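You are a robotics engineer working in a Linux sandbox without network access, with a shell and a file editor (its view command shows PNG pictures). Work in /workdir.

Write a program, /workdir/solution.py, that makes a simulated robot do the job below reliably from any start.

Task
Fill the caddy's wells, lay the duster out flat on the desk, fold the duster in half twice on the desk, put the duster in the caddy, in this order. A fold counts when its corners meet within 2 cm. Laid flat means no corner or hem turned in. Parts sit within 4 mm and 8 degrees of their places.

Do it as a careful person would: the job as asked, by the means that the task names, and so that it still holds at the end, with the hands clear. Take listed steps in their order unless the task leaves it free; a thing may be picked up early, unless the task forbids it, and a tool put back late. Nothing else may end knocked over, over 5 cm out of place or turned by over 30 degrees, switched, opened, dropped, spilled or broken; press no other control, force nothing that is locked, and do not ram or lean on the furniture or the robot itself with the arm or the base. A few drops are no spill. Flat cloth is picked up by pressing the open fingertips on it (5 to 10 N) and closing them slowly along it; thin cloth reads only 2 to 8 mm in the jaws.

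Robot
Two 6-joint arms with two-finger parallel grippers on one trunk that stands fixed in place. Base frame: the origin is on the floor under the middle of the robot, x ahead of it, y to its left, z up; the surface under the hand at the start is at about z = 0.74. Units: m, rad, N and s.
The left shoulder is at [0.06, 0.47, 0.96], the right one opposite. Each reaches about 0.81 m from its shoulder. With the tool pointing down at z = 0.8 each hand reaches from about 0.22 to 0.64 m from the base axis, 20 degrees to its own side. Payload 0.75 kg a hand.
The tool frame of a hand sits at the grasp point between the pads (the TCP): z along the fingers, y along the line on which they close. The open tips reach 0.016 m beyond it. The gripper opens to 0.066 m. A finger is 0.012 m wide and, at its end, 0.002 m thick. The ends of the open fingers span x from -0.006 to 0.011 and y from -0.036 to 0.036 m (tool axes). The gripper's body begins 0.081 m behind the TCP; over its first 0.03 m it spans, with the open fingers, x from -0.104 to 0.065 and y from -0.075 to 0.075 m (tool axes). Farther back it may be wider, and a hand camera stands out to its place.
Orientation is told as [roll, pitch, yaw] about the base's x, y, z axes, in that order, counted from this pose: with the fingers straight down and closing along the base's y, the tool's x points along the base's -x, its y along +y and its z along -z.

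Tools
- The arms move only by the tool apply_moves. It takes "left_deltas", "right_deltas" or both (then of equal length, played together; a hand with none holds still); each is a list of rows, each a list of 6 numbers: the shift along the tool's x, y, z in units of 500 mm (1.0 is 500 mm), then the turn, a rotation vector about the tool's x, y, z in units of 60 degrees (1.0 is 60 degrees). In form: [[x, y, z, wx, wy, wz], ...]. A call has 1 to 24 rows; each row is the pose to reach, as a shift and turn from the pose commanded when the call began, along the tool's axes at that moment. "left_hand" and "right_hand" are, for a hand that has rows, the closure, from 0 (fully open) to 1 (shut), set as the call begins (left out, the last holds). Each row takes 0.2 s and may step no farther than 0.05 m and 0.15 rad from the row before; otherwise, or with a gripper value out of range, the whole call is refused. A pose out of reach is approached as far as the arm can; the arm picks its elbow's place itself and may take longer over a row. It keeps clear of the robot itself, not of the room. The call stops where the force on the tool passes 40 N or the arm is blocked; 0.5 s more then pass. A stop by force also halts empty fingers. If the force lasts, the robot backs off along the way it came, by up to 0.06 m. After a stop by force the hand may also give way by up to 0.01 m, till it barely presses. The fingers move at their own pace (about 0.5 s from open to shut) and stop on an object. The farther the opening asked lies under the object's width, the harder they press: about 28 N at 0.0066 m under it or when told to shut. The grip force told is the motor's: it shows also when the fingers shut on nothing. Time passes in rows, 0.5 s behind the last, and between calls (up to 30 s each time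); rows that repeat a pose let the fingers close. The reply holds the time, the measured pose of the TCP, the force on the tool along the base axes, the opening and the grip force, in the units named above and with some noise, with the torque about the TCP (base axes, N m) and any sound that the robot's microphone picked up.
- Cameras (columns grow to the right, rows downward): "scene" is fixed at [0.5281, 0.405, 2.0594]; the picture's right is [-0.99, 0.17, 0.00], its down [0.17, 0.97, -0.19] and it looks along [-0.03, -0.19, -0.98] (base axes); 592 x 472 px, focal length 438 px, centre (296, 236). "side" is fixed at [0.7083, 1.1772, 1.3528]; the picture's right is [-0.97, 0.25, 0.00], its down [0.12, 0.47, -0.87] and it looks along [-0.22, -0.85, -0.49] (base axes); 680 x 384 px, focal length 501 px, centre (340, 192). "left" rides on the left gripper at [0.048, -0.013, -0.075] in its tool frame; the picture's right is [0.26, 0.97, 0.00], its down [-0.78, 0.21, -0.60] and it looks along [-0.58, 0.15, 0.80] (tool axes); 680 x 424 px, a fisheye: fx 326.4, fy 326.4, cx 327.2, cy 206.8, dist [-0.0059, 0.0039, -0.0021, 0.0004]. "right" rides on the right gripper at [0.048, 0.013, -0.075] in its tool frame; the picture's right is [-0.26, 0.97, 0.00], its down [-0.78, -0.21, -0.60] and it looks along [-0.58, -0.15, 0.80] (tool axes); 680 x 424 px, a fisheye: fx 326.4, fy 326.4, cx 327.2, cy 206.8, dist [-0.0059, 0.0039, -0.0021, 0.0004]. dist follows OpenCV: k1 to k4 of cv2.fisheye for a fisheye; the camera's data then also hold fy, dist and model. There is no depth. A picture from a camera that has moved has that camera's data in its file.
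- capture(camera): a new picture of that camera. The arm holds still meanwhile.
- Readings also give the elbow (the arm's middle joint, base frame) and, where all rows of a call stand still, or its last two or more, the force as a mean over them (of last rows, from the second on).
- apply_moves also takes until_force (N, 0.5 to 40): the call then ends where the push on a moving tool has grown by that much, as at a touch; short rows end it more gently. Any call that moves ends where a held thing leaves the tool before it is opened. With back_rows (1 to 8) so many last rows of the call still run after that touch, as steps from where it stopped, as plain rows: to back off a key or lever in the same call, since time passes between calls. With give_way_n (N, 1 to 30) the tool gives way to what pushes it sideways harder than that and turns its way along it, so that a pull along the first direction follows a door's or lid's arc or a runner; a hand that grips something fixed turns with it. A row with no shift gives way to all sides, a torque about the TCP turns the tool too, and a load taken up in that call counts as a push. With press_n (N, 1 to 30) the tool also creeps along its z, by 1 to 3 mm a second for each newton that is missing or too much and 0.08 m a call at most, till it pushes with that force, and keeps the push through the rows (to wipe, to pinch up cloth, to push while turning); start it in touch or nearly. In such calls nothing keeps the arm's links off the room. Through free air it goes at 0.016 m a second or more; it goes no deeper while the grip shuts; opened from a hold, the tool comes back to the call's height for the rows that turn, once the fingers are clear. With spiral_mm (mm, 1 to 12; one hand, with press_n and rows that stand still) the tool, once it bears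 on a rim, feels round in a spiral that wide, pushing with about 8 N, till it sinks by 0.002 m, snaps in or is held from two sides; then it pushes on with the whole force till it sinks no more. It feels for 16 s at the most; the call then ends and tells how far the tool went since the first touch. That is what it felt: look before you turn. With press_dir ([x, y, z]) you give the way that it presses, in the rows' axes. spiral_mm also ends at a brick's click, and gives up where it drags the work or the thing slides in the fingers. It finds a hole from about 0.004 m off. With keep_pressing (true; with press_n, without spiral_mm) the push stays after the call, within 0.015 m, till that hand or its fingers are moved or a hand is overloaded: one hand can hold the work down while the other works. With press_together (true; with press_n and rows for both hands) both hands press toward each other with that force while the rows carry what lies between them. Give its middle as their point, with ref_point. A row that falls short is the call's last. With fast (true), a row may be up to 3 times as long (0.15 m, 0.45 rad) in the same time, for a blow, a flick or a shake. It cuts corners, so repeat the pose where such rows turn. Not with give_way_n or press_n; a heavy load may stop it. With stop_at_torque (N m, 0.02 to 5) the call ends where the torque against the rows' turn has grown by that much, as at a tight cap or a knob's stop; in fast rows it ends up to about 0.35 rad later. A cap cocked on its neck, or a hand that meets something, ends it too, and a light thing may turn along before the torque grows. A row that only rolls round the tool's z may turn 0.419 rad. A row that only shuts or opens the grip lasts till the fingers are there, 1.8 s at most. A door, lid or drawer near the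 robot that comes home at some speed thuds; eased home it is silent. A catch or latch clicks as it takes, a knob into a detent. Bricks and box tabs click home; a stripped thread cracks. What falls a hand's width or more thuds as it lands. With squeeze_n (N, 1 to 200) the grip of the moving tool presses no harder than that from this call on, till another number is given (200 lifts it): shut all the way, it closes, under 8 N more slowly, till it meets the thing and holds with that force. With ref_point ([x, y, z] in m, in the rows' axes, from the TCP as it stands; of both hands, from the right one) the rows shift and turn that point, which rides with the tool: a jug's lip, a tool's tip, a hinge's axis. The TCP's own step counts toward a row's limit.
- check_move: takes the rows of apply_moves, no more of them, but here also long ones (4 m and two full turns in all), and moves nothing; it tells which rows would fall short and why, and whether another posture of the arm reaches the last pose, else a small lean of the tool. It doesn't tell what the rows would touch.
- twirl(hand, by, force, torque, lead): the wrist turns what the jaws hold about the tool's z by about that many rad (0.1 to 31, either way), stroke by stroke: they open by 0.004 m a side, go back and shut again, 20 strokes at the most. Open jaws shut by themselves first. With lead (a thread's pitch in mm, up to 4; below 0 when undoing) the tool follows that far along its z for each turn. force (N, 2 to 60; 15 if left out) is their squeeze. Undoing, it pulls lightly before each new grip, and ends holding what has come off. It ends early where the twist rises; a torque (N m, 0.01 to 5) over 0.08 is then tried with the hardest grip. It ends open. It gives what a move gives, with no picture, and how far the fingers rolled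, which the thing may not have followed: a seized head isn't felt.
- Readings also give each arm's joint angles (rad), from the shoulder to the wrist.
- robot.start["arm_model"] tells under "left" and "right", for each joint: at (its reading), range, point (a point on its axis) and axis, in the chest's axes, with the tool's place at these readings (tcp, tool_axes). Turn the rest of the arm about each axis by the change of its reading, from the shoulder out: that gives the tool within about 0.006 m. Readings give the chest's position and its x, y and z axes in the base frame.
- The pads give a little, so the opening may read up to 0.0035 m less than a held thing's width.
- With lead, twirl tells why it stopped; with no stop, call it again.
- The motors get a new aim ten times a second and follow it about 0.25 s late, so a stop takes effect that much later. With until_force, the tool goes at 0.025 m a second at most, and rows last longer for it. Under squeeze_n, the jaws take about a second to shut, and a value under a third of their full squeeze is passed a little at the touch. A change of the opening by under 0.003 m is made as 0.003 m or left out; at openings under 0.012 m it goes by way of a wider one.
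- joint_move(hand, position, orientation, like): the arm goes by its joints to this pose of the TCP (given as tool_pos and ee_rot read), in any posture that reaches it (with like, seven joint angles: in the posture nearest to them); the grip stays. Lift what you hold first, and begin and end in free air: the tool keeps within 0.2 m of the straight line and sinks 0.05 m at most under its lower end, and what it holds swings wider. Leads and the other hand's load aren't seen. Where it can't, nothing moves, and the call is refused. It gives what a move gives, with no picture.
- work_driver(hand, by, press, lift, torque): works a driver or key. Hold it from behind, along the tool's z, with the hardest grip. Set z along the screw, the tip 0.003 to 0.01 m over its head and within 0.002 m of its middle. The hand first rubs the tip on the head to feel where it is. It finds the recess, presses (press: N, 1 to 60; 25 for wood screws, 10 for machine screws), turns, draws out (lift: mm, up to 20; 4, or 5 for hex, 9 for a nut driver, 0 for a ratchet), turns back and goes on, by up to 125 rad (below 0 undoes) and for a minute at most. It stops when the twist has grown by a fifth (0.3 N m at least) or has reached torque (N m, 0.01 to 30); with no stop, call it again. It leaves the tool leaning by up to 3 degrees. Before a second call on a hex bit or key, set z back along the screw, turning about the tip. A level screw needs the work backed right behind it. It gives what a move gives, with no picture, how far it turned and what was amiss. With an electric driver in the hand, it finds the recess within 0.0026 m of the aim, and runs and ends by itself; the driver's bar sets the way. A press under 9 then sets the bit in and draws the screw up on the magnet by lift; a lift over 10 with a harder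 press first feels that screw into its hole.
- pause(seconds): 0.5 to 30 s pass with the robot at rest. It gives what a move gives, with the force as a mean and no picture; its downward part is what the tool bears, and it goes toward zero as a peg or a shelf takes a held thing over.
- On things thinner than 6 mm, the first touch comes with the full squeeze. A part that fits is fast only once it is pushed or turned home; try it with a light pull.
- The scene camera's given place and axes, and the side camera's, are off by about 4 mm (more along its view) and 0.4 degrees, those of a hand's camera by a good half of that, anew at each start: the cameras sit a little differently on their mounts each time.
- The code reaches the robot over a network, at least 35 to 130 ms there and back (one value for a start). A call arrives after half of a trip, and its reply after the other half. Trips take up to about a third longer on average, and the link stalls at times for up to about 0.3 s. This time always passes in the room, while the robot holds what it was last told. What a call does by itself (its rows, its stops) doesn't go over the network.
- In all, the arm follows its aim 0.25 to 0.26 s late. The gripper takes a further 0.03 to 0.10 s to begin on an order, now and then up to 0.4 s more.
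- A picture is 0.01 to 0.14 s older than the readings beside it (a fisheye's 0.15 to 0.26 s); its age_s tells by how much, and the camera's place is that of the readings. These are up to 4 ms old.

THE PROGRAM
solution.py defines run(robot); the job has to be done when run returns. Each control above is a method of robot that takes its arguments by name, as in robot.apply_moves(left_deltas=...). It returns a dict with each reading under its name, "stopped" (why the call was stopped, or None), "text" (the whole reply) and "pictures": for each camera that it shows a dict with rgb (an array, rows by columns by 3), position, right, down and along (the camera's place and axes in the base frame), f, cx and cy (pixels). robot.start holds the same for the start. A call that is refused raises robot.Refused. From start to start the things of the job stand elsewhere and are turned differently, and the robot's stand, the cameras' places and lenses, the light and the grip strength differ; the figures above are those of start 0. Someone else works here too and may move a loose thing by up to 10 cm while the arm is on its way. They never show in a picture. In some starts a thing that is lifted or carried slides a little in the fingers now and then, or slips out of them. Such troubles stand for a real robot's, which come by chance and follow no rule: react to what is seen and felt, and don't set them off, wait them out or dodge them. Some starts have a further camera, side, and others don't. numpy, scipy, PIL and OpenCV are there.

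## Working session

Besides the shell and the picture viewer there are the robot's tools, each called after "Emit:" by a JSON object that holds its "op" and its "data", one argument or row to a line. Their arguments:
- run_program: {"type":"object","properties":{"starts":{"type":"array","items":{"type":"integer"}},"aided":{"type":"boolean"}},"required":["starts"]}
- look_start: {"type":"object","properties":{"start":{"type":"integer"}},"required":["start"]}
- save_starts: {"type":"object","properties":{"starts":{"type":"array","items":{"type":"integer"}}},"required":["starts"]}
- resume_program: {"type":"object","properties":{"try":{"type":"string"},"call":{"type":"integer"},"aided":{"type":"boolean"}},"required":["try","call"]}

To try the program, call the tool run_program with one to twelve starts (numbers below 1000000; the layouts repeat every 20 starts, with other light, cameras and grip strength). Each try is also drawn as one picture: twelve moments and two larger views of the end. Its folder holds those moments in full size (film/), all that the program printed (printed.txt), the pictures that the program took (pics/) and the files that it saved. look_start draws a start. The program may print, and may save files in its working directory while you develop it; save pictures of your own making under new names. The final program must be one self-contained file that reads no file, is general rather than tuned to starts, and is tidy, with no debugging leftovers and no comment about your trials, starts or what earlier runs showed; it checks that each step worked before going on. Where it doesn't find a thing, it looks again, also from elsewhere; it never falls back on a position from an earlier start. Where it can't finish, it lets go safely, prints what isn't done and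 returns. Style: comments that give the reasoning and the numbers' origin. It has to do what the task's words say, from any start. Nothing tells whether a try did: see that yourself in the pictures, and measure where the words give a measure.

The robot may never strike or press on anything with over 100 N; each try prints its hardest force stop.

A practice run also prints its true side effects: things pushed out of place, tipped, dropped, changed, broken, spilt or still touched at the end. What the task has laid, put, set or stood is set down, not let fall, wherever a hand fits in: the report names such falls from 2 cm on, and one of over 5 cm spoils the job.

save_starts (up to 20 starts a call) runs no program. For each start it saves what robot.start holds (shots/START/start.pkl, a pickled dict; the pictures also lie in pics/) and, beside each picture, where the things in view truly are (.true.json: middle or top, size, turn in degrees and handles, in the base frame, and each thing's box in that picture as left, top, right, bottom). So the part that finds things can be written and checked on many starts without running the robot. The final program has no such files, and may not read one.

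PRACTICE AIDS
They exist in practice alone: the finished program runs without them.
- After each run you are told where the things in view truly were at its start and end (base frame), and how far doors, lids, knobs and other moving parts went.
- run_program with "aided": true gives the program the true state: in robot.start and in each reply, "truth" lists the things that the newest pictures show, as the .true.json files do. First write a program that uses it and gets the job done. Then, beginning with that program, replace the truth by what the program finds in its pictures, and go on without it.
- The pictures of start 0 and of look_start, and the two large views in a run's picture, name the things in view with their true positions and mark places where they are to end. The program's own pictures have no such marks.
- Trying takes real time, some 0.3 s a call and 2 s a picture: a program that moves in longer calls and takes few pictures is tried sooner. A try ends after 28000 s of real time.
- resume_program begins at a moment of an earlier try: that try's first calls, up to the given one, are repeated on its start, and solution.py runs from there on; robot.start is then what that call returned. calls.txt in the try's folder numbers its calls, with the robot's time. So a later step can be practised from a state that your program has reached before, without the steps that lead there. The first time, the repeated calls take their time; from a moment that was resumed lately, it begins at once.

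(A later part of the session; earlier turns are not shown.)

Emit:
{"op": "run_program", "data": {
  "starts": [380,381,382,383,384,385,386,387,388,389,390,391],
  "aided": true
}}

```text
start 380: the program ran to its end; ended at 1274 s after 931 calls; force stops 1, the hardest at 40 N; side effects: none; picture: runs/042_start380/film.png
truly, at the start (base frame, m): caddy middle [0.658, -0.248, 0.76], turned 158.0 degrees; polish bottle middle [0.415, -0.307, 0.797], turned 150.0 degrees; pot brush middle [0.317, -0.331, 0.776], turned -156.0 degrees; pumice block middle [0.409, -0.189, 0.775], turned -67.0 degrees; dry sponge middle [0.377, -0.412, 0.782], turned -104.0 degrees; duster middle [0.425, 0.207, 0.762], its own corners [[0.549, 0.235, 0.761], [0.466, 0.282, 0.743], [0.351, 0.147, 0.744], [0.496, 0.093, 0.743]], 28% lying open; desk top [0.599, 0.09, 0.74], turned 90.0 degrees; caddy top [0.671, -0.217, 0.745], turned 158.0 degrees
truly, at the end (base frame, m): caddy middle [0.657, -0.256, 0.76], turned 158.0 degrees; polish bottle middle [0.706, -0.388, 0.802], turned 135.0 degrees; pot brush middle [0.643, -0.363, 0.781], turned -166.0 degrees; pumice block middle [0.581, -0.338, 0.78], turned -22.0 degrees; dry sponge middle [0.528, -0.316, 0.787], turned -22.0 degrees; duster middle [0.647, -0.219, 0.759], its own corners [[0.558, -0.272, 0.766], [0.558, -0.271, 0.748], [0.554, -0.265, 0.754], [0.549, -0.27, 0.761]], 26% lying open; desk top [0.599, 0.09, 0.74], turned 90.0 degrees; caddy top [0.67, -0.225, 0.745], turned 158.0 degrees
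264   291s FILL [caddy(-40,-60,0) s (-1,-2,0)] pum0/3 pot0/7 dry0/4 pol8/19 NOT@226 (285,-26,-5) tilt 0 pol8/6
  [call 349 stopped: in row 2 (right hand): the force on the tool passed its limit ]
369   425s FLAT [caddy(-120,-39,-29) s s (4,-6,3)] |0.28 drag 4 |0.48 far 3/2 O |0.97 slide |1.00 a1.007
397   464s F1 (12,8) (1,8) 6/6
430   510s F2 max 15 (-6,5) (6,-4) (2,-7) (-2,6) slide (12,9) (1,9) G409:15/14u2 G414:9/8u2 4
471   575s EXC Trouble("the duster doesn't lie neatly in the tray") [] G434:15/17u3 <15> swivel <16> slide <18> L0.80 max 18 (-5,2) (8,-4) (3,-7) (-6,9) 11 max 21 (-1,6) (9,-4) (2,-9) (-10,6) STOW True True (12,5) top 44 G471:21/19u3X
600   786s FLAT TOSS 8 |0.32 drag 3 |0.34 drag 4 |0.44 far 4/6 O |0.43 drag 5 |0.57 drag 2 |0.58 far 4/3 O slide |1.00 a1.006
630   828s F1 (12,11) (1,9) 6/6
663   874s F2 max 17 (-6,4) (6,-5) (3,-8) (-3,8) slide (12,11) (1,9) G642:16/16u2 G647:9/8u3 4
667   879s EXC Trouble("the duster's corners don't meet") [] G667:17/19u2X
797  1096s FLAT TOSS 4 |0.35 drag 3 |0.46 drag 2 |0.71 drag 2 |0.70 drag 2 |0.70 TOSS 5 |0.30 near 3/6 O |0.70 near 4/4 I |1.00 a1.012
824  1133s F1 (5,3) (-4,9) 5/2
859  1181s F2 max 13 (-2,1) (3,-2) (-3,-5) (2,7) slide (5,3) (-4,9) G836:6/5u2 G841:10/9u3 7
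931  1273s END (-1,-8,0) max 9 (2,3) (2,-4) (-5,-3) (1,4) G863:13/13u2 <13> swivel <13> slide <13> L0.80 max 13 (-1,0) (4,-3) (-2,-5) (-1,8) 10 max 10 (0,4) (4,-3) (-3,-5) (-1,3) STOW True True (24,2) top 42 G900:10/14u3 [caddy(162,88,33) s (0,3,0)]

start 381: the program ran to its end; ended at 808 s after 597 calls; force stops 1, the hardest at 40 N; side effects: none; picture: runs/042_start381/film.png
truly, at the start (base frame, m): caddy middle [0.543, -0.214, 0.76], turned -20.0 degrees; polish bottle middle [0.307, -0.236, 0.797], turned -46.0 degrees; pot brush middle [0.32, -0.347, 0.776], turned -39.0 degrees; pumice block middle [0.33, -0.064, 0.775], turned -124.0 degrees; dry sponge middle [0.422, 0.044, 0.782], turned 104.0 degrees; duster middle [0.443, 0.437, 0.763], its own corners [[0.571, 0.45, 0.761], [0.499, 0.502, 0.743], [0.386, 0.389, 0.743], [0.489, 0.311, 0.743]], 28% lying open; desk top [0.599, 0.19, 0.74], turned 90.0 degrees; caddy top [0.532, -0.246, 0.745], turned -20.0 degrees
truly, at the end (base frame, m): caddy middle [0.548, -0.218, 0.76], turned -21.0 degrees; polish bottle middle [0.496, -0.087, 0.802], turned 0.0 degrees; pot brush middle [0.559, -0.112, 0.781], turned 11.0 degrees; pumice block middle [0.623, -0.137, 0.78], turned 159.0 degrees; dry sponge middle [0.677, -0.157, 0.787], turned 158.0 degrees; duster middle [0.517, -0.247, 0.758], its own corners [[0.416, -0.298, 0.757], [0.423, -0.307, 0.769], [0.433, -0.299, 0.748], [0.423, -0.282, 0.754]], 27% lying open; desk top [0.599, 0.19, 0.74], turned 90.0 degrees; caddy top [0.536, -0.25, 0.745], turned -21.0 degrees
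179   194s FILL [caddy(0,-100,-60) s (0,-4,0)] pum8/3 pot8/4 dry17/4 pol17/6
224   263s FLAT |0.28 drag 4 |0.54 far 4/3 O |0.96 slide |1.00 a1.006
251   300s F1 (11,8) (-2,10) 8/7
285   346s F2 max 15 (-5,5) (7,-4) (0,-7) (-3,6) slide (11,8) (-2,10) G263:14/13u2 G268:10/11u2 5
319   400s EXC Trouble("the duster doesn't lie neatly in the tray") [] G289:15/16u3 <15> slide <15> L0.80 max 15 (-5,4) (7,-4) (0,-7) (-2,7) 11 max 17 (-2,8) (8,-5) (0,-9) (-6,5) STOW True True (-18,-3) top 44 G319:17/infu18X
  [call 377 stopped: in row 24 (right hand): the force on the tool passed its limit]
470   641s FLAT TOSS 8 |0.23 drag 9 |0.35 drag 5 |0.37 far 7/6 GIVEUP@378 [4.3, 3.6] O |0.35 TOSS 4 |0.34 drag 3 |0.36 drag 4 |0.45 drag 5 |0.48 far 3/4 O slide |1.00 a1.004
498   680s F1 (15,6) (-2,10) 8/7
532   726s F2 max 21 (-3,2) (12,-4) (-4,-4) (-5,7) slide (16,7) (-3,10) G510:17/16u3 G515:10/10u2 8
597   808s END (5,-4,0) max 25 (9,4) (2,-14) (-8,0) (-3,10) G536:21/15u3 <21> slide <23> L0.80 max 23 (-3,1) (12,-5) (-3,-5) (-7,8) 10 max 26 (2,10) (13,-6) (-4,-7) (-11,3) STOW True True (-18,-3) top 40 G567:26/14u2 [caddy(0,95,59) s (-4,4,0)]

start 382: the program ran to its end; ended at 988 s after 733 calls; force stops 0; side effects: none; picture: runs/042_start382/film.png
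truly, at the start (base frame, m): caddy middle [0.636, -0.173, 0.76], turned -146.0 degrees; polish bottle middle [0.338, -0.124, 0.797], turned -72.0 degrees; pot brush middle [0.334, -0.386, 0.776], turned -114.0 degrees; pumice block middle [0.325, -0.216, 0.775], turned -35.0 degrees; dry sponge middle [0.313, -0.001, 0.782], turned -68.0 degrees; duster middle [0.444, 0.367, 0.763], its own corners [[0.552, 0.294, 0.757], [0.535, 0.406, 0.743], [0.363, 0.374, 0.743], [0.398, 0.24, 0.747]], 28% lying open; desk top [0.549, 0.14, 0.74], turned 90.0 degrees; caddy top [0.617, -0.145, 0.745], turned -146.0 degrees
truly, at the end (base frame, m): caddy middle [0.633, -0.171, 0.76], turned -146.0 degrees; polish bottle middle [0.769, -0.202, 0.802], turned -131.0 degrees; pot brush middle [0.713, -0.242, 0.781], turned -179.0 degrees; pumice block middle [0.658, -0.28, 0.78], turned -145.0 degrees; dry sponge middle [0.609, -0.313, 0.787], turned -145.0 degrees; duster middle [0.62, -0.129, 0.757], its own corners [[0.639, -0.023, 0.765], [0.646, -0.024, 0.757], [0.636, -0.022, 0.748], [0.632, -0.03, 0.771]], 27% lying open; desk top [0.549, 0.14, 0.74], turned 90.0 degrees; caddy top [0.614, -0.143, 0.745], turned -146.0 degrees
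217   227s FILL [caddy(-99,-160,70) s (0,3,0)] pum8/5 pot8/0 NOT@117 (-36,-317,-5) tilt 0 pot8/5 dry8/6 NOT@182 (0,-1,0) tilt 0 pol8/5
270   310s FLAT |0.28 drag 3 |0.53 far 3/3 O |0.98a0.967 slide |1.00 a1.002
299   348s F1 (9,5) (-1,7) 6/6
332   392s F2 max 15 (-4,3) (5,-4) (0,-7) (-1,8) slide (9,6) (-2,7) G311:11/10u2 G316:7/8u2 6
367   448s EXC Trouble("the duster doesn't lie neatly in the tray") [] G336:15/16u3 <15> slide <16> L0.80 max 16 (-4,2) (5,-4) (0,-7) (-1,9) 11 max 23 (-1,0) (8,-4) (1,-9) (-9,12) STOW True True (-13,-4) top 45 G367:23/24u3X
478   626s FLAT TOSS 4 |0.25 drag 3 |0.37 drag 5 |0.40 near 5/4 O |0.89 near 5/4 O |0.99a0.988 near 4/4 I |1.00 a0.998
506   663s F1 (0,11) (-16,13) 3/6
523   686s EXC Trouble("the duster's corners don't meet") [] slide (0,11) (-16,14) G518:11/0u2 G523:21/21u3X
605   822s FLAT TOSS 4 |0.36 far 6/5 O |0.75 near 3/3 I |0.91 near 3/4 O |1.00 a1.005
632   857s F1 (6,2) (-3,7) 5/3
666   903s F2 max 12 (-4,0) (2,-4) (-1,-3) (2,8) slide (6,2) (-3,7) G644:6/5u2 G649:8/7u3 7
733   988s END (-3,1,0) max 15 (-2,-3) (8,1) (1,-2) (-7,4) G670:12/15u3 <12> slide <13> L0.80 max 13 (-3,-2) (3,-4) (-1,-3) (1,9) 12 max 16 (-4,1) (2,-8) (-1,-2) (3,8) STOW True True (-13,-8) top 36 G701:16/19u6 [caddy(101,163,-69) s (4,-2,0)]

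start 383: the program ran to its end; ended at 845 s after 651 calls; force stops 0; side effects: none; picture: runs/042_start383/film.png
truly, at the start (base frame, m): caddy middle [0.499, -0.297, 0.76], turned -2.0 degrees; polish bottle middle [0.506, -0.084, 0.797], turned 162.0 degrees; pot brush middle [0.298, -0.265, 0.776], turned -85.0 degrees; pumice block middle [0.548, -0.001, 0.775], turned 108.0 degrees; dry sponge middle [0.386, 0.106, 0.782], turned -27.0 degrees; duster middle [0.467, 0.414, 0.761], its own corners [[0.599, 0.422, 0.759], [0.524, 0.482, 0.743], [0.416, 0.371, 0.743], [0.513, 0.29, 0.746]], 28% lying open; desk top [0.599, 0.19, 0.74], turned 90.0 degrees; caddy top [0.498, -0.331, 0.745], turned -2.0 degrees
truly, at the end (base frame, m): caddy middle [0.495, -0.297, 0.76], turned 0.0 degrees; polish bottle middle [0.402, -0.192, 0.802], turned -165.0 degrees; pot brush middle [0.47, -0.193, 0.781], turned -68.0 degrees; pumice block middle [0.536, -0.193, 0.78], turned 178.0 degrees; dry sponge middle [0.595, -0.193, 0.787], turned 1.0 degrees; duster middle [0.512, -0.325, 0.759], its own corners [[0.584, -0.251, 0.748], [0.586, -0.252, 0.781], [0.589, -0.248, 0.76], [0.59, -0.262, 0.755]], 26% lying open; desk top [0.599, 0.19, 0.74], turned 90.0 degrees; caddy top [0.495, -0.331, 0.745], turned 0.0 degrees
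256   296s FILL pot0/0 NOT@53 (-184,-178,-5) tilt 0 pot0/3 pol8/18 pum>desk34/1 pum0/6 dry>desk0/1 dry17/4
381   471s FLAT [caddy(0,0,99) s (0,-1,-1)] |0.28 drag 6 |0.53 far 5/4 O |0.97 near 3/3 I |0.95 near 3/3 O |0.98a0.975 slide |1.00 a0.986
409   510s F1 (-6,8) (-10,9) 4/4
444   557s F2 max 19 (2,3) (-3,-5) (-1,-9) (2,10) slide (-6,8) (-10,9) G421:10/0u2 G426:13/13u3 5
448   562s EXC Trouble("the duster's corners don't meet") [] G448:19/20u2X
509   665s FLAT TOSS 5 |0.36 near 3/6 O |1.00a0.980 near 5/4 O |1.00 a0.990
536   701s F1 (9,10) (-6,13) 3/6
570   747s F2 max 19 (-6,10) (5,-4) (-3,-9) (4,3) slide (9,9) (-6,13) G548:13/13u3 G553:14/14u3 5
651   844s END (-4,0,2) max 14 (-3,-3) (1,9) (3,-5) (-1,-1) G574:19/19u3 <19> slide <19> L0.80 max 19 (-6,9) (6,-6) (-4,-8) (4,4) 14 max 14 (-2,4) (8,-4) (-6,-1) (-1,2) STOW True True (17,6) top 42 G606:14/9u4 [caddy(0,-2,-100) s (2,-1,-1)]

start 384: the program ran to its end; ended at 1051 s after 737 calls; force stops 1, the hardest at 41 N; side effects: none; picture: runs/042_start384/film.png
truly, at the start (base frame, m): caddy middle [0.577, -0.357, 0.76], turned 35.0 degrees; polish bottle middle [0.339, -0.032, 0.797], turned -63.0 degrees; pot brush middle [0.287, -0.382, 0.776], turned 130.0 degrees; pumice block middle [0.275, -0.234, 0.775], turned 178.0 degrees; dry sponge middle [0.333, -0.173, 0.782], turned 18.0 degrees; duster middle [0.31, 0.287, 0.762], its own corners [[0.435, 0.266, 0.76], [0.379, 0.338, 0.745], [0.239, 0.25, 0.744], [0.328, 0.152, 0.743]], 28% lying open; desk top [0.499, 0.09, 0.74], turned 90.0 degrees; caddy top [0.596, -0.385, 0.745], turned 35.0 degrees
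truly, at the end (base frame, m): caddy middle [0.574, -0.358, 0.76], turned 35.0 degrees; polish bottle middle [0.437, -0.328, 0.802], turned -88.0 degrees; pot brush middle [0.492, -0.289, 0.781], turned 129.0 degrees; pumice block middle [0.546, -0.25, 0.78], turned -144.0 degrees; dry sponge middle [0.594, -0.216, 0.787], turned 36.0 degrees; duster middle [0.606, -0.372, 0.759], its own corners [[0.609, -0.271, 0.748], [0.628, -0.274, 0.755], [0.618, -0.261, 0.756], [0.604, -0.263, 0.766]], 27% lying open; desk top [0.499, 0.09, 0.74], turned 90.0 degrees; caddy top [0.594, -0.386, 0.745], turned 35.0 degrees
157   183s FILL pum0/4 pot0/6 dry8/6 pol0/4
237   288s FLAT [caddy(-59,0,70) s (2,1,0)] |0.28 drag 3 |0.51 drag 3 |0.77 near 4/4 I |1.00 a0.988
263   325s F1 (7,7) (-18,13) 3/3
280   350s EXC Trouble("the duster's corners don't meet") [] slide (6,8) (-19,12) G275:10/8u2 G280:22/22u3X
382   531s FLAT TOSS 5 |0.40 far 7/5 O |0.48 near 4/10 O |0.75 near 11/5 O |0.96 near 4/4 I |0.99 a0.987
409   570s F1 (-4,-2) (-1,5) 3/3
443   617s F2 max 19 (-2,-1) (-7,0) (3,-9) (6,10) slide (-4,-2) (-1,6) G421:4/0u2 G426:6/5u2 5
447   622s EXC Trouble("the duster's corners don't meet") [] G447:19/infu15X
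  [call 462 stopped: in row 8 (left hand): the force on the tool passed its limit a]
599   860s FLAT TOSS 5 GIVEUP@463 [3.8] |0.27 drag 3 |0.27 drag 5 |0.30 drag 3 |0.30 TOSS 14 |0.33 drag 3 |0.34 drag 6 |0.40 drag 4 |0.40 far 3/3 O slide |1.00 a1.001
628   900s F1 (14,8) (-3,6) 3/5
662   948s F2 max 25 (-2,0) (12,-5) (-3,-5) (-8,10) slide (14,8) (-3,6) G640:16/17u2 G645:7/6u2 4
737  1051s END (-3,-1,0) max 26 (-7,2) (11,10) (5,-5) (-9,-7) G666:25/18u3 <25> slide <24> slide <25> L0.80 max 25 (-3,0) (12,-6) (-2,-5) (-7,10) 10 max 25 (1,7) (11,-9) (-4,-6) (-8,8) STOW True True (18,4) top 41 G705:25/16u4 [caddy(60,0,-69) s (0,0,0)]

start 385: the program ran to its end; ended at 457 s after 375 calls; force stops 0; side effects: none; picture: runs/042_start385/film.png
truly, at the start (base frame, m): caddy middle [0.555, -0.155, 0.76], turned -30.0 degrees; polish bottle middle [0.334, -0.279, 0.797], turned -120.0 degrees; pot brush middle [0.303, -0.385, 0.776], turned 178.0 degrees; pumice block middle [0.307, -0.193, 0.775], turned 146.0 degrees; dry sponge middle [0.317, -0.042, 0.782], turned -48.0 degrees; duster middle [0.468, 0.329, 0.763], its own corners [[0.596, 0.333, 0.762], [0.526, 0.395, 0.743], [0.396, 0.288, 0.744], [0.515, 0.205, 0.743]], 28% lying open; desk top [0.549, 0.14, 0.74], turned 90.0 degrees; caddy top [0.538, -0.184, 0.745], turned -30.0 degrees
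truly, at the end (base frame, m): caddy middle [0.558, -0.158, 0.76], turned -30.0 degrees; polish bottle middle [0.527, -0.022, 0.802], turned -47.0 degrees; pot brush middle [0.587, -0.056, 0.781], turned 166.0 degrees; pumice block middle [0.646, -0.09, 0.78], turned 150.0 degrees; dry sponge middle [0.697, -0.12, 0.787], turned -30.0 degrees; duster middle [0.535, -0.182, 0.758], its own corners [[0.435, -0.213, 0.748], [0.432, -0.197, 0.754], [0.424, -0.203, 0.759], [0.437, -0.211, 0.773]], 27% lying open; desk top [0.549, 0.14, 0.74], turned 90.0 degrees; caddy top [0.541, -0.188, 0.745], turned -30.0 degrees
194   209s FILL [caddy(0,-180,-49) s (-1,-5,0)] pum8/5 dry17/3 pol17/6 pot25/5
239   279s FLAT |0.28 drag 3 |0.53 far 4/3 O slide |1.00 a1.008
266   315s F1 (14,12) (-12,12) 3/6
300   360s F2 max 16 (-8,5) (6,-5) (-2,-6) (4,7) slide (13,12) (-12,12) G278:18/17u2 G283:17/17u2 5
375   457s END (3,-3,0) max 16 (2,7) (2,-9) (-7,-4) (4,6) G304:16/15u3 <16> slide <17> slide <18> L0.80 max 18 (-7,3) (6,-7) (-2,-7) (3,10) 13 max 16 (-4,7) (6,-6) (-2,-8) (-1,7) STOW True True (-8,2) top 47 G342:16/19u3 [caddy(0,173,49) s (-2,3,0)]

start 386: the program ran to its end; ended at 1421 s after 970 calls; force stops 0; side effects: none; picture: runs/042_start386/film.png
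truly, at the start (base frame, m): caddy middle [0.623, -0.329, 0.76], turned -35.0 degrees; polish bottle middle [0.379, -0.306, 0.797], turned -153.0 degrees; pot brush middle [0.301, -0.269, 0.776], turned 94.0 degrees; pumice block middle [0.356, -0.467, 0.775], turned 30.0 degrees; dry sponge middle [0.331, -0.196, 0.782], turned -90.0 degrees; duster middle [0.492, 0.225, 0.76], its own corners [[0.621, 0.19, 0.761], [0.573, 0.285, 0.743], [0.414, 0.207, 0.743], [0.491, 0.087, 0.746]], 29% lying open; desk top [0.599, -0.01, 0.74], turned 90.0 degrees; caddy top [0.603, -0.357, 0.745], turned -35.0 degrees
truly, at the end (base frame, m): caddy middle [0.624, -0.335, 0.76], turned -33.0 degrees; polish bottle middle [0.602, -0.197, 0.802], turned -151.0 degrees; pot brush middle [0.658, -0.234, 0.781], turned 121.0 degrees; pumice block middle [0.715, -0.272, 0.78], turned 146.0 degrees; dry sponge middle [0.763, -0.304, 0.787], turned -33.0 degrees; duster middle [0.592, -0.355, 0.758], its own corners [[0.483, -0.375, 0.762], [0.49, -0.374, 0.752], [0.493, -0.381, 0.749], [0.491, -0.384, 0.768]], 27% lying open; desk top [0.599, -0.01, 0.74], turned 90.0 degrees; caddy top [0.605, -0.363, 0.745], turned -33.0 degrees
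180   200s FILL [caddy(-60,-100,-30) s (1,-7,-2)] pum8/4 pot8/5 dry17/5 pol0/3
218   259s FLAT |0.29 drag 3 |0.64 far 4/2 O |0.99 a1.006
246   298s F1 (14,9) (-5,14) 4/7
281   346s F2 max 17 (-8,5) (6,-5) (0,-6) (2,6) slide (14,9) (-5,15) G258:17/17u2 G263:16/15u2 7
324   416s EXC Trouble("the duster doesn't lie neatly in the tray") [] G285:17/15u2 <17> swivel <17> slide <17> L0.80 max 17 (-7,4) (7,-6) (1,-7) (-1,8) 9 max 18 (-5,8) (6,-4) (1,-9) (-2,4) STOW True True (-20,-3) top 45 G324:18/22u3X
416   569s FLAT TOSS 4 |0.27 drag 4 |0.30 drag 3 |0.40 near 5/12 O |0.64 near 4/4 I |1.00 a1.003
443   606s F1 (-3,4) (-20,13) 3/3
460   631s EXC Trouble("the duster's corners don't meet") [] slide (-3,4) (-21,14) G455:5/0u2 G460:25/26u3X
548   780s FLAT TOSS 8 |0.36 drag 3 |0.37 drag 3 |0.42 near 3/3 I |0.92 near 3/4 O |1.00 a1.014
577   818s F1 (13,9) (-4,12) 6/2
611   866s F2 max 17 (-4,5) (7,-6) (-1,-7) (-2,9) slide (13,9) (-4,12) G589:16/15u2 G594:13/12u2 7
615   871s EXC Trouble("the duster's corners don't meet") [] G615:17/20u2X
711  1034s FLAT TOSS 7 |0.26 drag 3 |0.28 drag 5 |0.28 TOSS 8 |0.42 drag 3 |0.42 near 2/4 I |0.99 a1.001
737  1071s F1 (1,14) (-26,18) 2/8
754  1095s EXC Trouble("the duster's corners don't meet") [] slide (1,14) (-25,18) G749:14/0u2 G754:31/31u2X
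845  1244s FLAT TOSS 7 |0.42 drag 3 |0.42 drag 3 |0.50 near 4/2 I |0.89 near 4/4 O |1.00 a1.007
872  1280s F1 (4,3) (-3,9) 6/3
905  1327s F2 max 13 (-1,1) (4,-3) (-1,-6) (-2,7) slide (3,3) (-3,9) G884:4/5u2 G889:9/9u2 7
970  1421s END (1,-6,2) max 12 (2,4) (3,-4) (-4,-6) (-1,6) G909:13/17u2 <13> swivel <14> slide <16> L0.80 max 16 (0,0) (5,-4) (-1,-6) (-4,10) 10 max 12 (0,4) (5,-2) (-1,-7) (-4,5) STOW True True (-16,0) top 39 G946:12/16u3 [caddy(60,91,27) s (-2,4,-1)]

start 387: the program ran to its end; ended at 684 s after 535 calls; force stops 0; side effects: none; picture: runs/042_start387/film.png
truly, at the start (base frame, m): caddy middle [0.7, -0.236, 0.76], turned -171.0 degrees; polish bottle middle [0.352, -0.349, 0.797], turned 154.0 degrees; pot brush middle [0.491, -0.209, 0.776], turned -137.0 degrees; pumice block middle [0.343, -0.041, 0.775], turned -57.0 degrees; dry sponge middle [0.355, -0.125, 0.782], turned -11.0 degrees; duster middle [0.419, 0.338, 0.762], its own corners [[0.54, 0.277, 0.744], [0.508, 0.386, 0.743], [0.37, 0.342, 0.743], [0.405, 0.212, 0.745]], 31% lying open; desk top [0.599, 0.09, 0.74], turned 90.0 degrees; caddy top [0.695, -0.202, 0.745], turned -171.0 degrees
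truly, at the end (base frame, m): caddy middle [0.7, -0.238, 0.76], turned -171.0 degrees; polish bottle middle [0.811, -0.327, 0.802], turned 160.0 degrees; pot brush middle [0.743, -0.336, 0.781], turned -111.0 degrees; pumice block middle [0.677, -0.345, 0.78], turned 9.0 degrees; dry sponge middle [0.619, -0.356, 0.787], turned 8.0 degrees; duster middle [0.674, -0.201, 0.759], its own corners [[0.612, -0.29, 0.768], [0.62, -0.285, 0.748], [0.607, -0.28, 0.753], [0.599, -0.286, 0.757]], 26% lying open; desk top [0.599, 0.09, 0.74], turned 90.0 degrees; caddy top [0.695, -0.205, 0.745], turned -171.0 degrees
167   182s FILL [caddy(-40,-80,-49) s (1,0,1)] pum0/3 pot0/3 dry0/4 pol8/4
244   285s FLAT [caddy(-160,-39,-9) s (-3,-2,0)] |0.31 drag 3 |0.71 far 3/3 O slide |1.00 a1.011
272   322s F1 (13,1) (2,8) 6/3
308   369s F2 max 19 (-4,1) (9,0) (2,-9) (-7,8) slide (12,2) (2,8) G284:12/13u2 G289:8/7u2 4
312   374s EXC Trouble("the duster's corners don't meet") [] G312:19/20u3X
397   508s FLAT TOSS 7 GIVEUP@326 [0.0] |0.32 drag 4 |0.61 drag 3 |0.66 far 4/3 O slide |1.00 a1.012
426   546s F1 (5,7) (-8,11) 3/3
461   593s F2 max 13 (-2,6) (3,-2) (-2,-7) (0,3) slide (5,7) (-8,10) G438:9/9u2 G443:13/13u3 5
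535   684s END (0,-2,0) max 21 (8,6) (1,-6) (-9,-6) (-1,5) G465:13/13u3 <13> swivel <13> slide <14> L0.80 max 14 (-2,5) (5,-3) (1,-8) (-4,6) 10 max 20 (-1,10) (5,-1) (1,-10) (-5,2) STOW True True (20,-5) top 42 G503:20/15u5 [caddy(197,116,60) s (-2,0,0)]

start 388: the program ran to its end; ended at 1564 s after 1111 calls; force stops 0; side effects: none; picture: runs/042_start388/film.png
truly, at the start (base frame, m): caddy middle [0.628, -0.114, 0.76], turned -116.0 degrees; polish bottle middle [0.386, -0.049, 0.797], turned -27.0 degrees; pot brush middle [0.375, -0.268, 0.776], turned 142.0 degrees; pumice block middle [0.296, -0.44, 0.775], turned 1.0 degrees; dry sponge middle [0.396, 0.055, 0.782], turned -177.0 degrees; duster middle [0.442, 0.238, 0.763], its own corners [[0.567, 0.236, 0.756], [0.503, 0.311, 0.744], [0.328, 0.196, 0.744], [0.485, 0.112, 0.743]], 29% lying open; desk top [0.599, 0.09, 0.74], turned 90.0 degrees; caddy top [0.598, -0.099, 0.745], turned -116.0 degrees
truly, at the end (base frame, m): caddy middle [0.629, -0.118, 0.76], turned -116.0 degrees; polish bottle middle [0.762, -0.077, 0.802], turned 39.0 degrees; pot brush middle [0.734, -0.138, 0.781], turned -136.0 degrees; pumice block middle [0.704, -0.198, 0.78], turned 64.0 degrees; dry sponge middle [0.678, -0.251, 0.787], turned -117.0 degrees; duster middle [0.594, -0.109, 0.759], its own corners [[0.613, -0.215, 0.762], [0.619, -0.213, 0.754], [0.626, -0.209, 0.75], [0.622, -0.204, 0.774]], 26% lying open; desk top [0.599, 0.09, 0.74], turned 90.0 degrees; caddy top [0.598, -0.103, 0.745], turned -116.0 degrees
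195   208s FILL [caddy(-20,-60,-99) s (1,0,0)] pum0/5 pot0/5 pol8/6 dry17/3
269   303s FLAT [caddy(-99,-159,-20) s (-3,-3,0)] |0.29 drag 3 |0.54 far 3/3 O |0.98a0.985 slide |1.00 a1.006
299   343s F1 (15,7) (5,11) 4/6
332   388s F2 max 18 (-9,5) (5,-3) (4,-8) (0,6) slide (15,8) (6,12) G311:17/16u2 G316:13/11u4 6
373   451s EXC Trouble("the duster doesn't lie neatly in the tray") [] G336:18/18u3 <18> swivel <18> slide <18> L0.80 max 18 (-9,3) (6,-4) (5,-8) (-3,8) 11 max 21 (-7,2) (6,0) (7,-9) (-7,7) STOW True True (21,8) top 47 G373:21/21u5X
498   647s FLAT TOSS 6 |0.20 drag 7 |0.21 drag 3 |0.33 drag 5 |0.33 drag 5 |0.42 far 5/4 O |0.79 near 3/5 O slide |1.00 a1.012
528   686s F1 (-2,8) (-8,7) 3/3
562   733s F2 max 17 (2,2) (0,-5) (-4,-7) (2,9) slide (-2,8) (-8,9) G540:8/0u2 G545:12/11u3 4
566   738s EXC Trouble("the duster's corners don't meet") [] G566:17/infu8X
752  1048s FLAT TOSS 8 |0.30 drag 3 |0.30 drag 7 |0.31 TOSS 5 |0.47 drag 3 |0.63 drag 5 |0.62 drag 3 |0.64 TOSS 5 |0.31 far 3/5 O |0.54 near 3/3 I |0.94 near 4/3 O slide |1.00 a1.014
779  1085s F1 (6,6) (-8,6) 2/3
813  1131s F2 max 17 (-5,4) (-1,-2) (-1,-9) (6,7) slide (6,6) (-7,6) G791:8/8u2 G796:9/9u3 4
855  1197s EXC Trouble("the duster doesn't lie neatly in the tray") [] G817:17/18u2 <17> swivel <18> slide <19> L0.80 max 19 (-4,3) (1,-2) (1,-10) (3,9) 10 max 17 (-4,6) (1,1) (1,-10) (1,4) STOW True True (26,2) top 41 G855:17/21u3X
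965  1380s FLAT TOSS 6 |0.29 drag 4 |0.38 drag 4 |0.42 near 4/4 I |0.66 near 4/7 O |0.69 near 4/3 I |0.99 a1.002
992  1416s F1 (5,6) (-4,11) 3/3
1026  1463s F2 max 16 (-8,3) (-2,-5) (3,-6) (7,8) slide (5,5) (-4,11) G1004:7/7u2 G1009:12/12u3 8
1111  1564s END (1,-3,0) max 14 (6,2) (-2,2) (-8,0) (5,-4) G1030:16/15u3 <16> swivel <17> slide <17> L0.80 max 17 (-7,1) (-1,-5) (4,-6) (5,10) 12 max 14 (-5,4) (0,-2) (4,-7) (2,6) STOW True True (6,-2) top 41 G1067:14/16u6 [caddy(117,218,120) s (0,4,0)]

start 389: the program ran to its end; ended at 597 s after 446 calls; force stops 0; side effects: none; picture: runs/042_start389/film.png
truly, at the start (base frame, m): caddy middle [0.653, -0.268, 0.76], turned 165.0 degrees; polish bottle middle [0.432, -0.348, 0.797], turned 115.0 degrees; pot brush middle [0.434, -0.488, 0.776], turned 166.0 degrees; pumice block middle [0.383, -0.275, 0.775], turned 69.0 degrees; dry sponge middle [0.385, -0.127, 0.782], turned 84.0 degrees; duster middle [0.479, 0.211, 0.762], its own corners [[0.598, 0.245, 0.757], [0.526, 0.29, 0.743], [0.4, 0.142, 0.744], [0.565, 0.116, 0.743]], 29% lying open; desk top [0.649, 0.04, 0.74], turned 90.0 degrees; caddy top [0.662, -0.236, 0.745], turned 165.0 degrees
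truly, at the end (base frame, m): caddy middle [0.655, -0.274, 0.76], turned 166.0 degrees; polish bottle middle [0.722, -0.396, 0.802], turned 143.0 degrees; pot brush middle [0.655, -0.38, 0.781], turned -154.0 degrees; pumice block middle [0.592, -0.363, 0.78], turned 166.0 degrees; dry sponge middle [0.534, -0.351, 0.787], turned 166.0 degrees; duster middle [0.638, -0.24, 0.758], its own corners [[0.549, -0.289, 0.754], [0.554, -0.3, 0.748], [0.554, -0.307, 0.768], [0.542, -0.298, 0.762]], 27% lying open; desk top [0.649, 0.04, 0.74], turned 90.0 degrees; caddy top [0.663, -0.241, 0.745], turned 166.0 degrees
196   224s FILL [caddy(0,0,-29) s (-1,-1,-1)] pum0/5 pot0/5 dry0/7 pol8/7
317   410s FLAT [caddy(-140,-80,-20) s (-7,-4,0)] |0.29 drag 3 |0.47 near 4/7 O slide |1.00a1.024 near 4/4 I slide |1.00 a1.015
344   450s F1 (9,5) (-4,7) 7/6
379   501s F2 max 16 (-2,2) (8,-3) (-2,-6) (-3,8) slide (10,4) (-3,8) G356:11/11u2 G361:9/8u3 4
446   596s END (2,-6,1) max 19 (3,3) (4,-9) (-7,-4) (0,10) G383:16/17u2 <16> swivel <16> slide <17> L0.80 max 17 (-2,1) (8,-3) (-2,-7) (-4,9) 14 max 20 (0,4) (9,-4) (-1,-7) (-8,7) STOW True True (23,5) top 48 G420:20/17u3 [caddy(130,72,48) s (-1,4,0)]

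start 390: the program ran to its end; ended at 557 s after 442 calls; force stops 0; side effects: none; picture: runs/042_start390/film.png
truly, at the start (base frame, m): caddy middle [0.685, -0.235, 0.76], turned 29.0 degrees; polish bottle middle [0.318, -0.151, 0.797], turned -74.0 degrees; pot brush middle [0.325, -0.366, 0.776], turned 106.0 degrees; pumice block middle [0.411, -0.056, 0.775], turned 177.0 degrees; dry sponge middle [0.372, -0.283, 0.782], turned 176.0 degrees; duster middle [0.414, 0.287, 0.763], its own corners [[0.535, 0.32, 0.763], [0.455, 0.366, 0.743], [0.34, 0.235, 0.744], [0.484, 0.172, 0.743]], 27% lying open; desk top [0.599, 0.09, 0.74], turned 90.0 degrees; caddy top [0.701, -0.265, 0.745], turned 29.0 degrees
truly, at the end (base frame, m): caddy middle [0.691, -0.237, 0.76], turned 26.0 degrees; polish bottle middle [0.559, -0.186, 0.802], turned -169.0 degrees; pot brush middle [0.621, -0.155, 0.781], turned 64.0 degrees; pumice block middle [0.682, -0.127, 0.78], turned 26.0 degrees; dry sponge middle [0.733, -0.101, 0.787], turned 26.0 degrees; duster middle [0.721, -0.263, 0.759], its own corners [[0.767, -0.166, 0.748], [0.773, -0.172, 0.754], [0.778, -0.169, 0.761], [0.761, -0.17, 0.775]], 26% lying open; desk top [0.599, 0.09, 0.74], turned 90.0 degrees; caddy top [0.706, -0.268, 0.745], turned 26.0 degrees
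192   213s FILL [caddy(-40,-19,49) s (0,1,0)] pum0/7 pot0/5 dry8/5 pol0/5
305   379s FLAT [caddy(-140,-39,20) s (0,3,0)] |0.27 drag 4 |0.58 far 3/3 O |0.87 near 6/5 O |0.99a0.998 near 5/4 O slide |1.00 a1.024
332   416s F1 (6,5) (-3,10) 3/7
367   464s F2 max 15 (-5,1) (1,-4) (0,-6) (4,9) slide (6,5) (-4,10) G344:8/8u2 G349:11/9u3 6
442   556s END (5,-2,-2) max 17 (-2,-4) (3,3) (8,1) (-9,-1) G371:15/16u3 <15> slide <16> L0.80 max 16 (-5,1) (1,-5) (1,-6) (3,10) 10 max 17 (-5,1) (4,-2) (3,-8) (-3,9) STOW True True (17,-2) top 42 G402:17/18u3 [caddy(179,64,-70) s (-6,0,2)]

start 391: the program ran to its end; ended at 2822 s after 1909 calls; force stops 0; side effects: none; picture: runs/042_start391/film.png
truly, at the start (base frame, m): caddy middle [0.577, -0.308, 0.76], turned 28.0 degrees; polish bottle middle [0.288, -0.269, 0.797], turned 147.0 degrees; pot brush middle [0.414, -0.58, 0.776], turned -7.0 degrees; pumice block middle [0.355, -0.372, 0.775], turned -104.0 degrees; dry sponge middle [0.304, -0.118, 0.782], turned 93.0 degrees; duster middle [0.437, 0.124, 0.766], its own corners [[0.548, 0.073, 0.743], [0.5, 0.184, 0.743], [0.372, 0.111, 0.743], [0.437, -0.011, 0.751]], 23% lying open; desk top [0.549, -0.06, 0.74], turned 90.0 degrees; caddy top [0.593, -0.339, 0.745], turned 28.0 degrees
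truly, at the end (base frame, m): caddy middle [0.579, -0.312, 0.76], turned 27.0 degrees; polish bottle middle [0.448, -0.263, 0.802], turned 135.0 degrees; pot brush middle [0.508, -0.232, 0.781], turned 29.0 degrees; pumice block middle [0.569, -0.202, 0.78], turned 27.0 degrees; dry sponge middle [0.622, -0.176, 0.787], turned 27.0 degrees; duster middle [0.574, -0.358, 0.758], its own corners [[0.532, -0.461, 0.763], [0.544, -0.454, 0.778], [0.55, -0.459, 0.749], [0.537, -0.457, 0.756]], 26% lying open; desk top [0.549, -0.06, 0.74], turned 90.0 degrees; caddy top [0.595, -0.342, 0.745], turned 27.0 degrees
0.37 drag 3 |0.38 near 3/8 O |0.97 near 3/3 I |0.98 a0.992
685   968s F1 (7,6) (-20,15) 3/3
702   991s EXC Trouble("the duster's corners don't meet") [] slide (7,6) (-20,15) G697:9/9u2 G702:25/23u3X
784  1130s FLAT TOSS 6 |0.36 far 9/5 O |0.51 near 3/4 I |0.98a0.979 near 3/3 O |0.99 a0.998
812  1167s F1 (10,4) (-1,6) 6/5
845  1212s F2 max 17 (-4,2) (4,-2) (1,-8) (-1,9) slide (9,4) (-1,6) G824:10/9u2 G829:6/5u2 4
887  1278s EXC Trouble("the duster doesn't lie neatly in the tray") [] G849:17/18u3 <17> swivel <19> slide <21> L0.80 max 21 (-3,1) (5,-3) (3,-8) (-5,11) 13 max 21 (-3,6) (5,-4) (1,-11) (-3,9) STOW True True (-26,-2) top 44 G887:21/24u3X
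1043  1530s FLAT TOSS 5 |0.29 drag 3 |0.31 drag 6 |0.32 TOSS 9 |0.27 drag 3 |0.30 drag 3 |0.33 near 4/4 I |0.81 near 7/3 O |0.98a0.973 near 3/3 I |0.99 a0.996
1072  1568s F1 (4,2) (-7,9) 4/4
1105  1613s F2 max 16 (-5,1) (-1,-2) (1,-7) (5,9) slide (4,1) (-7,10) G1084:4/0u2 G1089:12/12u2 4
1146  1678s EXC Trouble("the duster doesn't lie neatly in the tray") [] G1109:16/16u7 <16> swivel <16> slide <18> L0.80 max 18 (-5,1) (0,-3) (2,-8) (3,10) 11 max 17 (-5,5) (0,-1) (2,-10) (3,6) STOW True True (-25,-10) top 61 G1146:17/20u2X
1243  1838s FLAT TOSS 6 |0.24 drag 3 |0.33 drag 4 |0.34 far 10/3 O |0.67 near 3/5 O slide |1.00 a1.001
1269  1873s F1 (9,4) (2,9) 6/7
1302  1918s F2 max 20 (-1,0) (8,-4) (0,-7) (-7,10) slide (9,5) (2,8) G1281:10/10u2 G1286:8/7u2 6
1306  1923s EXC Trouble("the duster's corners don't meet") [] G1306:20/19u3X
1514  2248s FLAT TOSS 7 GIVEUP@1321 [0.0] |0.27 drag 4 |0.28 drag MISS@1350 26 |0.28 TOSS 10 |0.28 drag 4 |0.29 drag 7 |0.29 TOSS 9 |0.22 drag 5 |0.33 drag 3 |0.38 drag 3 |0.38 drag 3 |0.44 near 3/3 I |0.86 slide |0.93 near 4/7 O |1.00 a0.995
1541  2285s F1 (13,7) (-9,16) 3/7
1574  2330s F2 max 17 (-8,5) (6,-5) (2,-7) (1,6) slide (13,7) (-10,16) G1553:15/14u2 G1558:19/18u2 4
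1578  2335s EXC Trouble("the duster's corners don't meet") [] G1578:17/infu8X
1770  2642s FLAT TOSS 8 |0.21 drag 4 |0.31 drag 5 |0.32 drag 4 |0.34 TOSS 8 |0.24 drag 3 |0.28 drag 5 |0.38 far 5/4 O |0.94 near 4/4 I |0.92 near 4/2 O slide |1.00 a1.002
1799  2680s F1 (6,7) (-4,10) 3/3
1833  2726s F2 max 20 (-6,9) (0,-1) (2,-9) (4,2) slide (6,7) (-4,9) G1811:9/9u2 G1816:10/9u2 5
1909  2822s END (2,-4,0) max 18 (7,7) (-3,-3) (-9,-3) (5,-1) G1837:20/20u3 <20> swivel <17> slide <16> L0.80 max 16 (-4,7) (2,-3) (1,-8) (0,5) 13 max 19 (-5,9) (1,-3) (1,-9) (2,4) STOW True True (-25,-3) top 46 G1875:19/20u5 [caddy(19,59,80) s (-3,3,0)]
```

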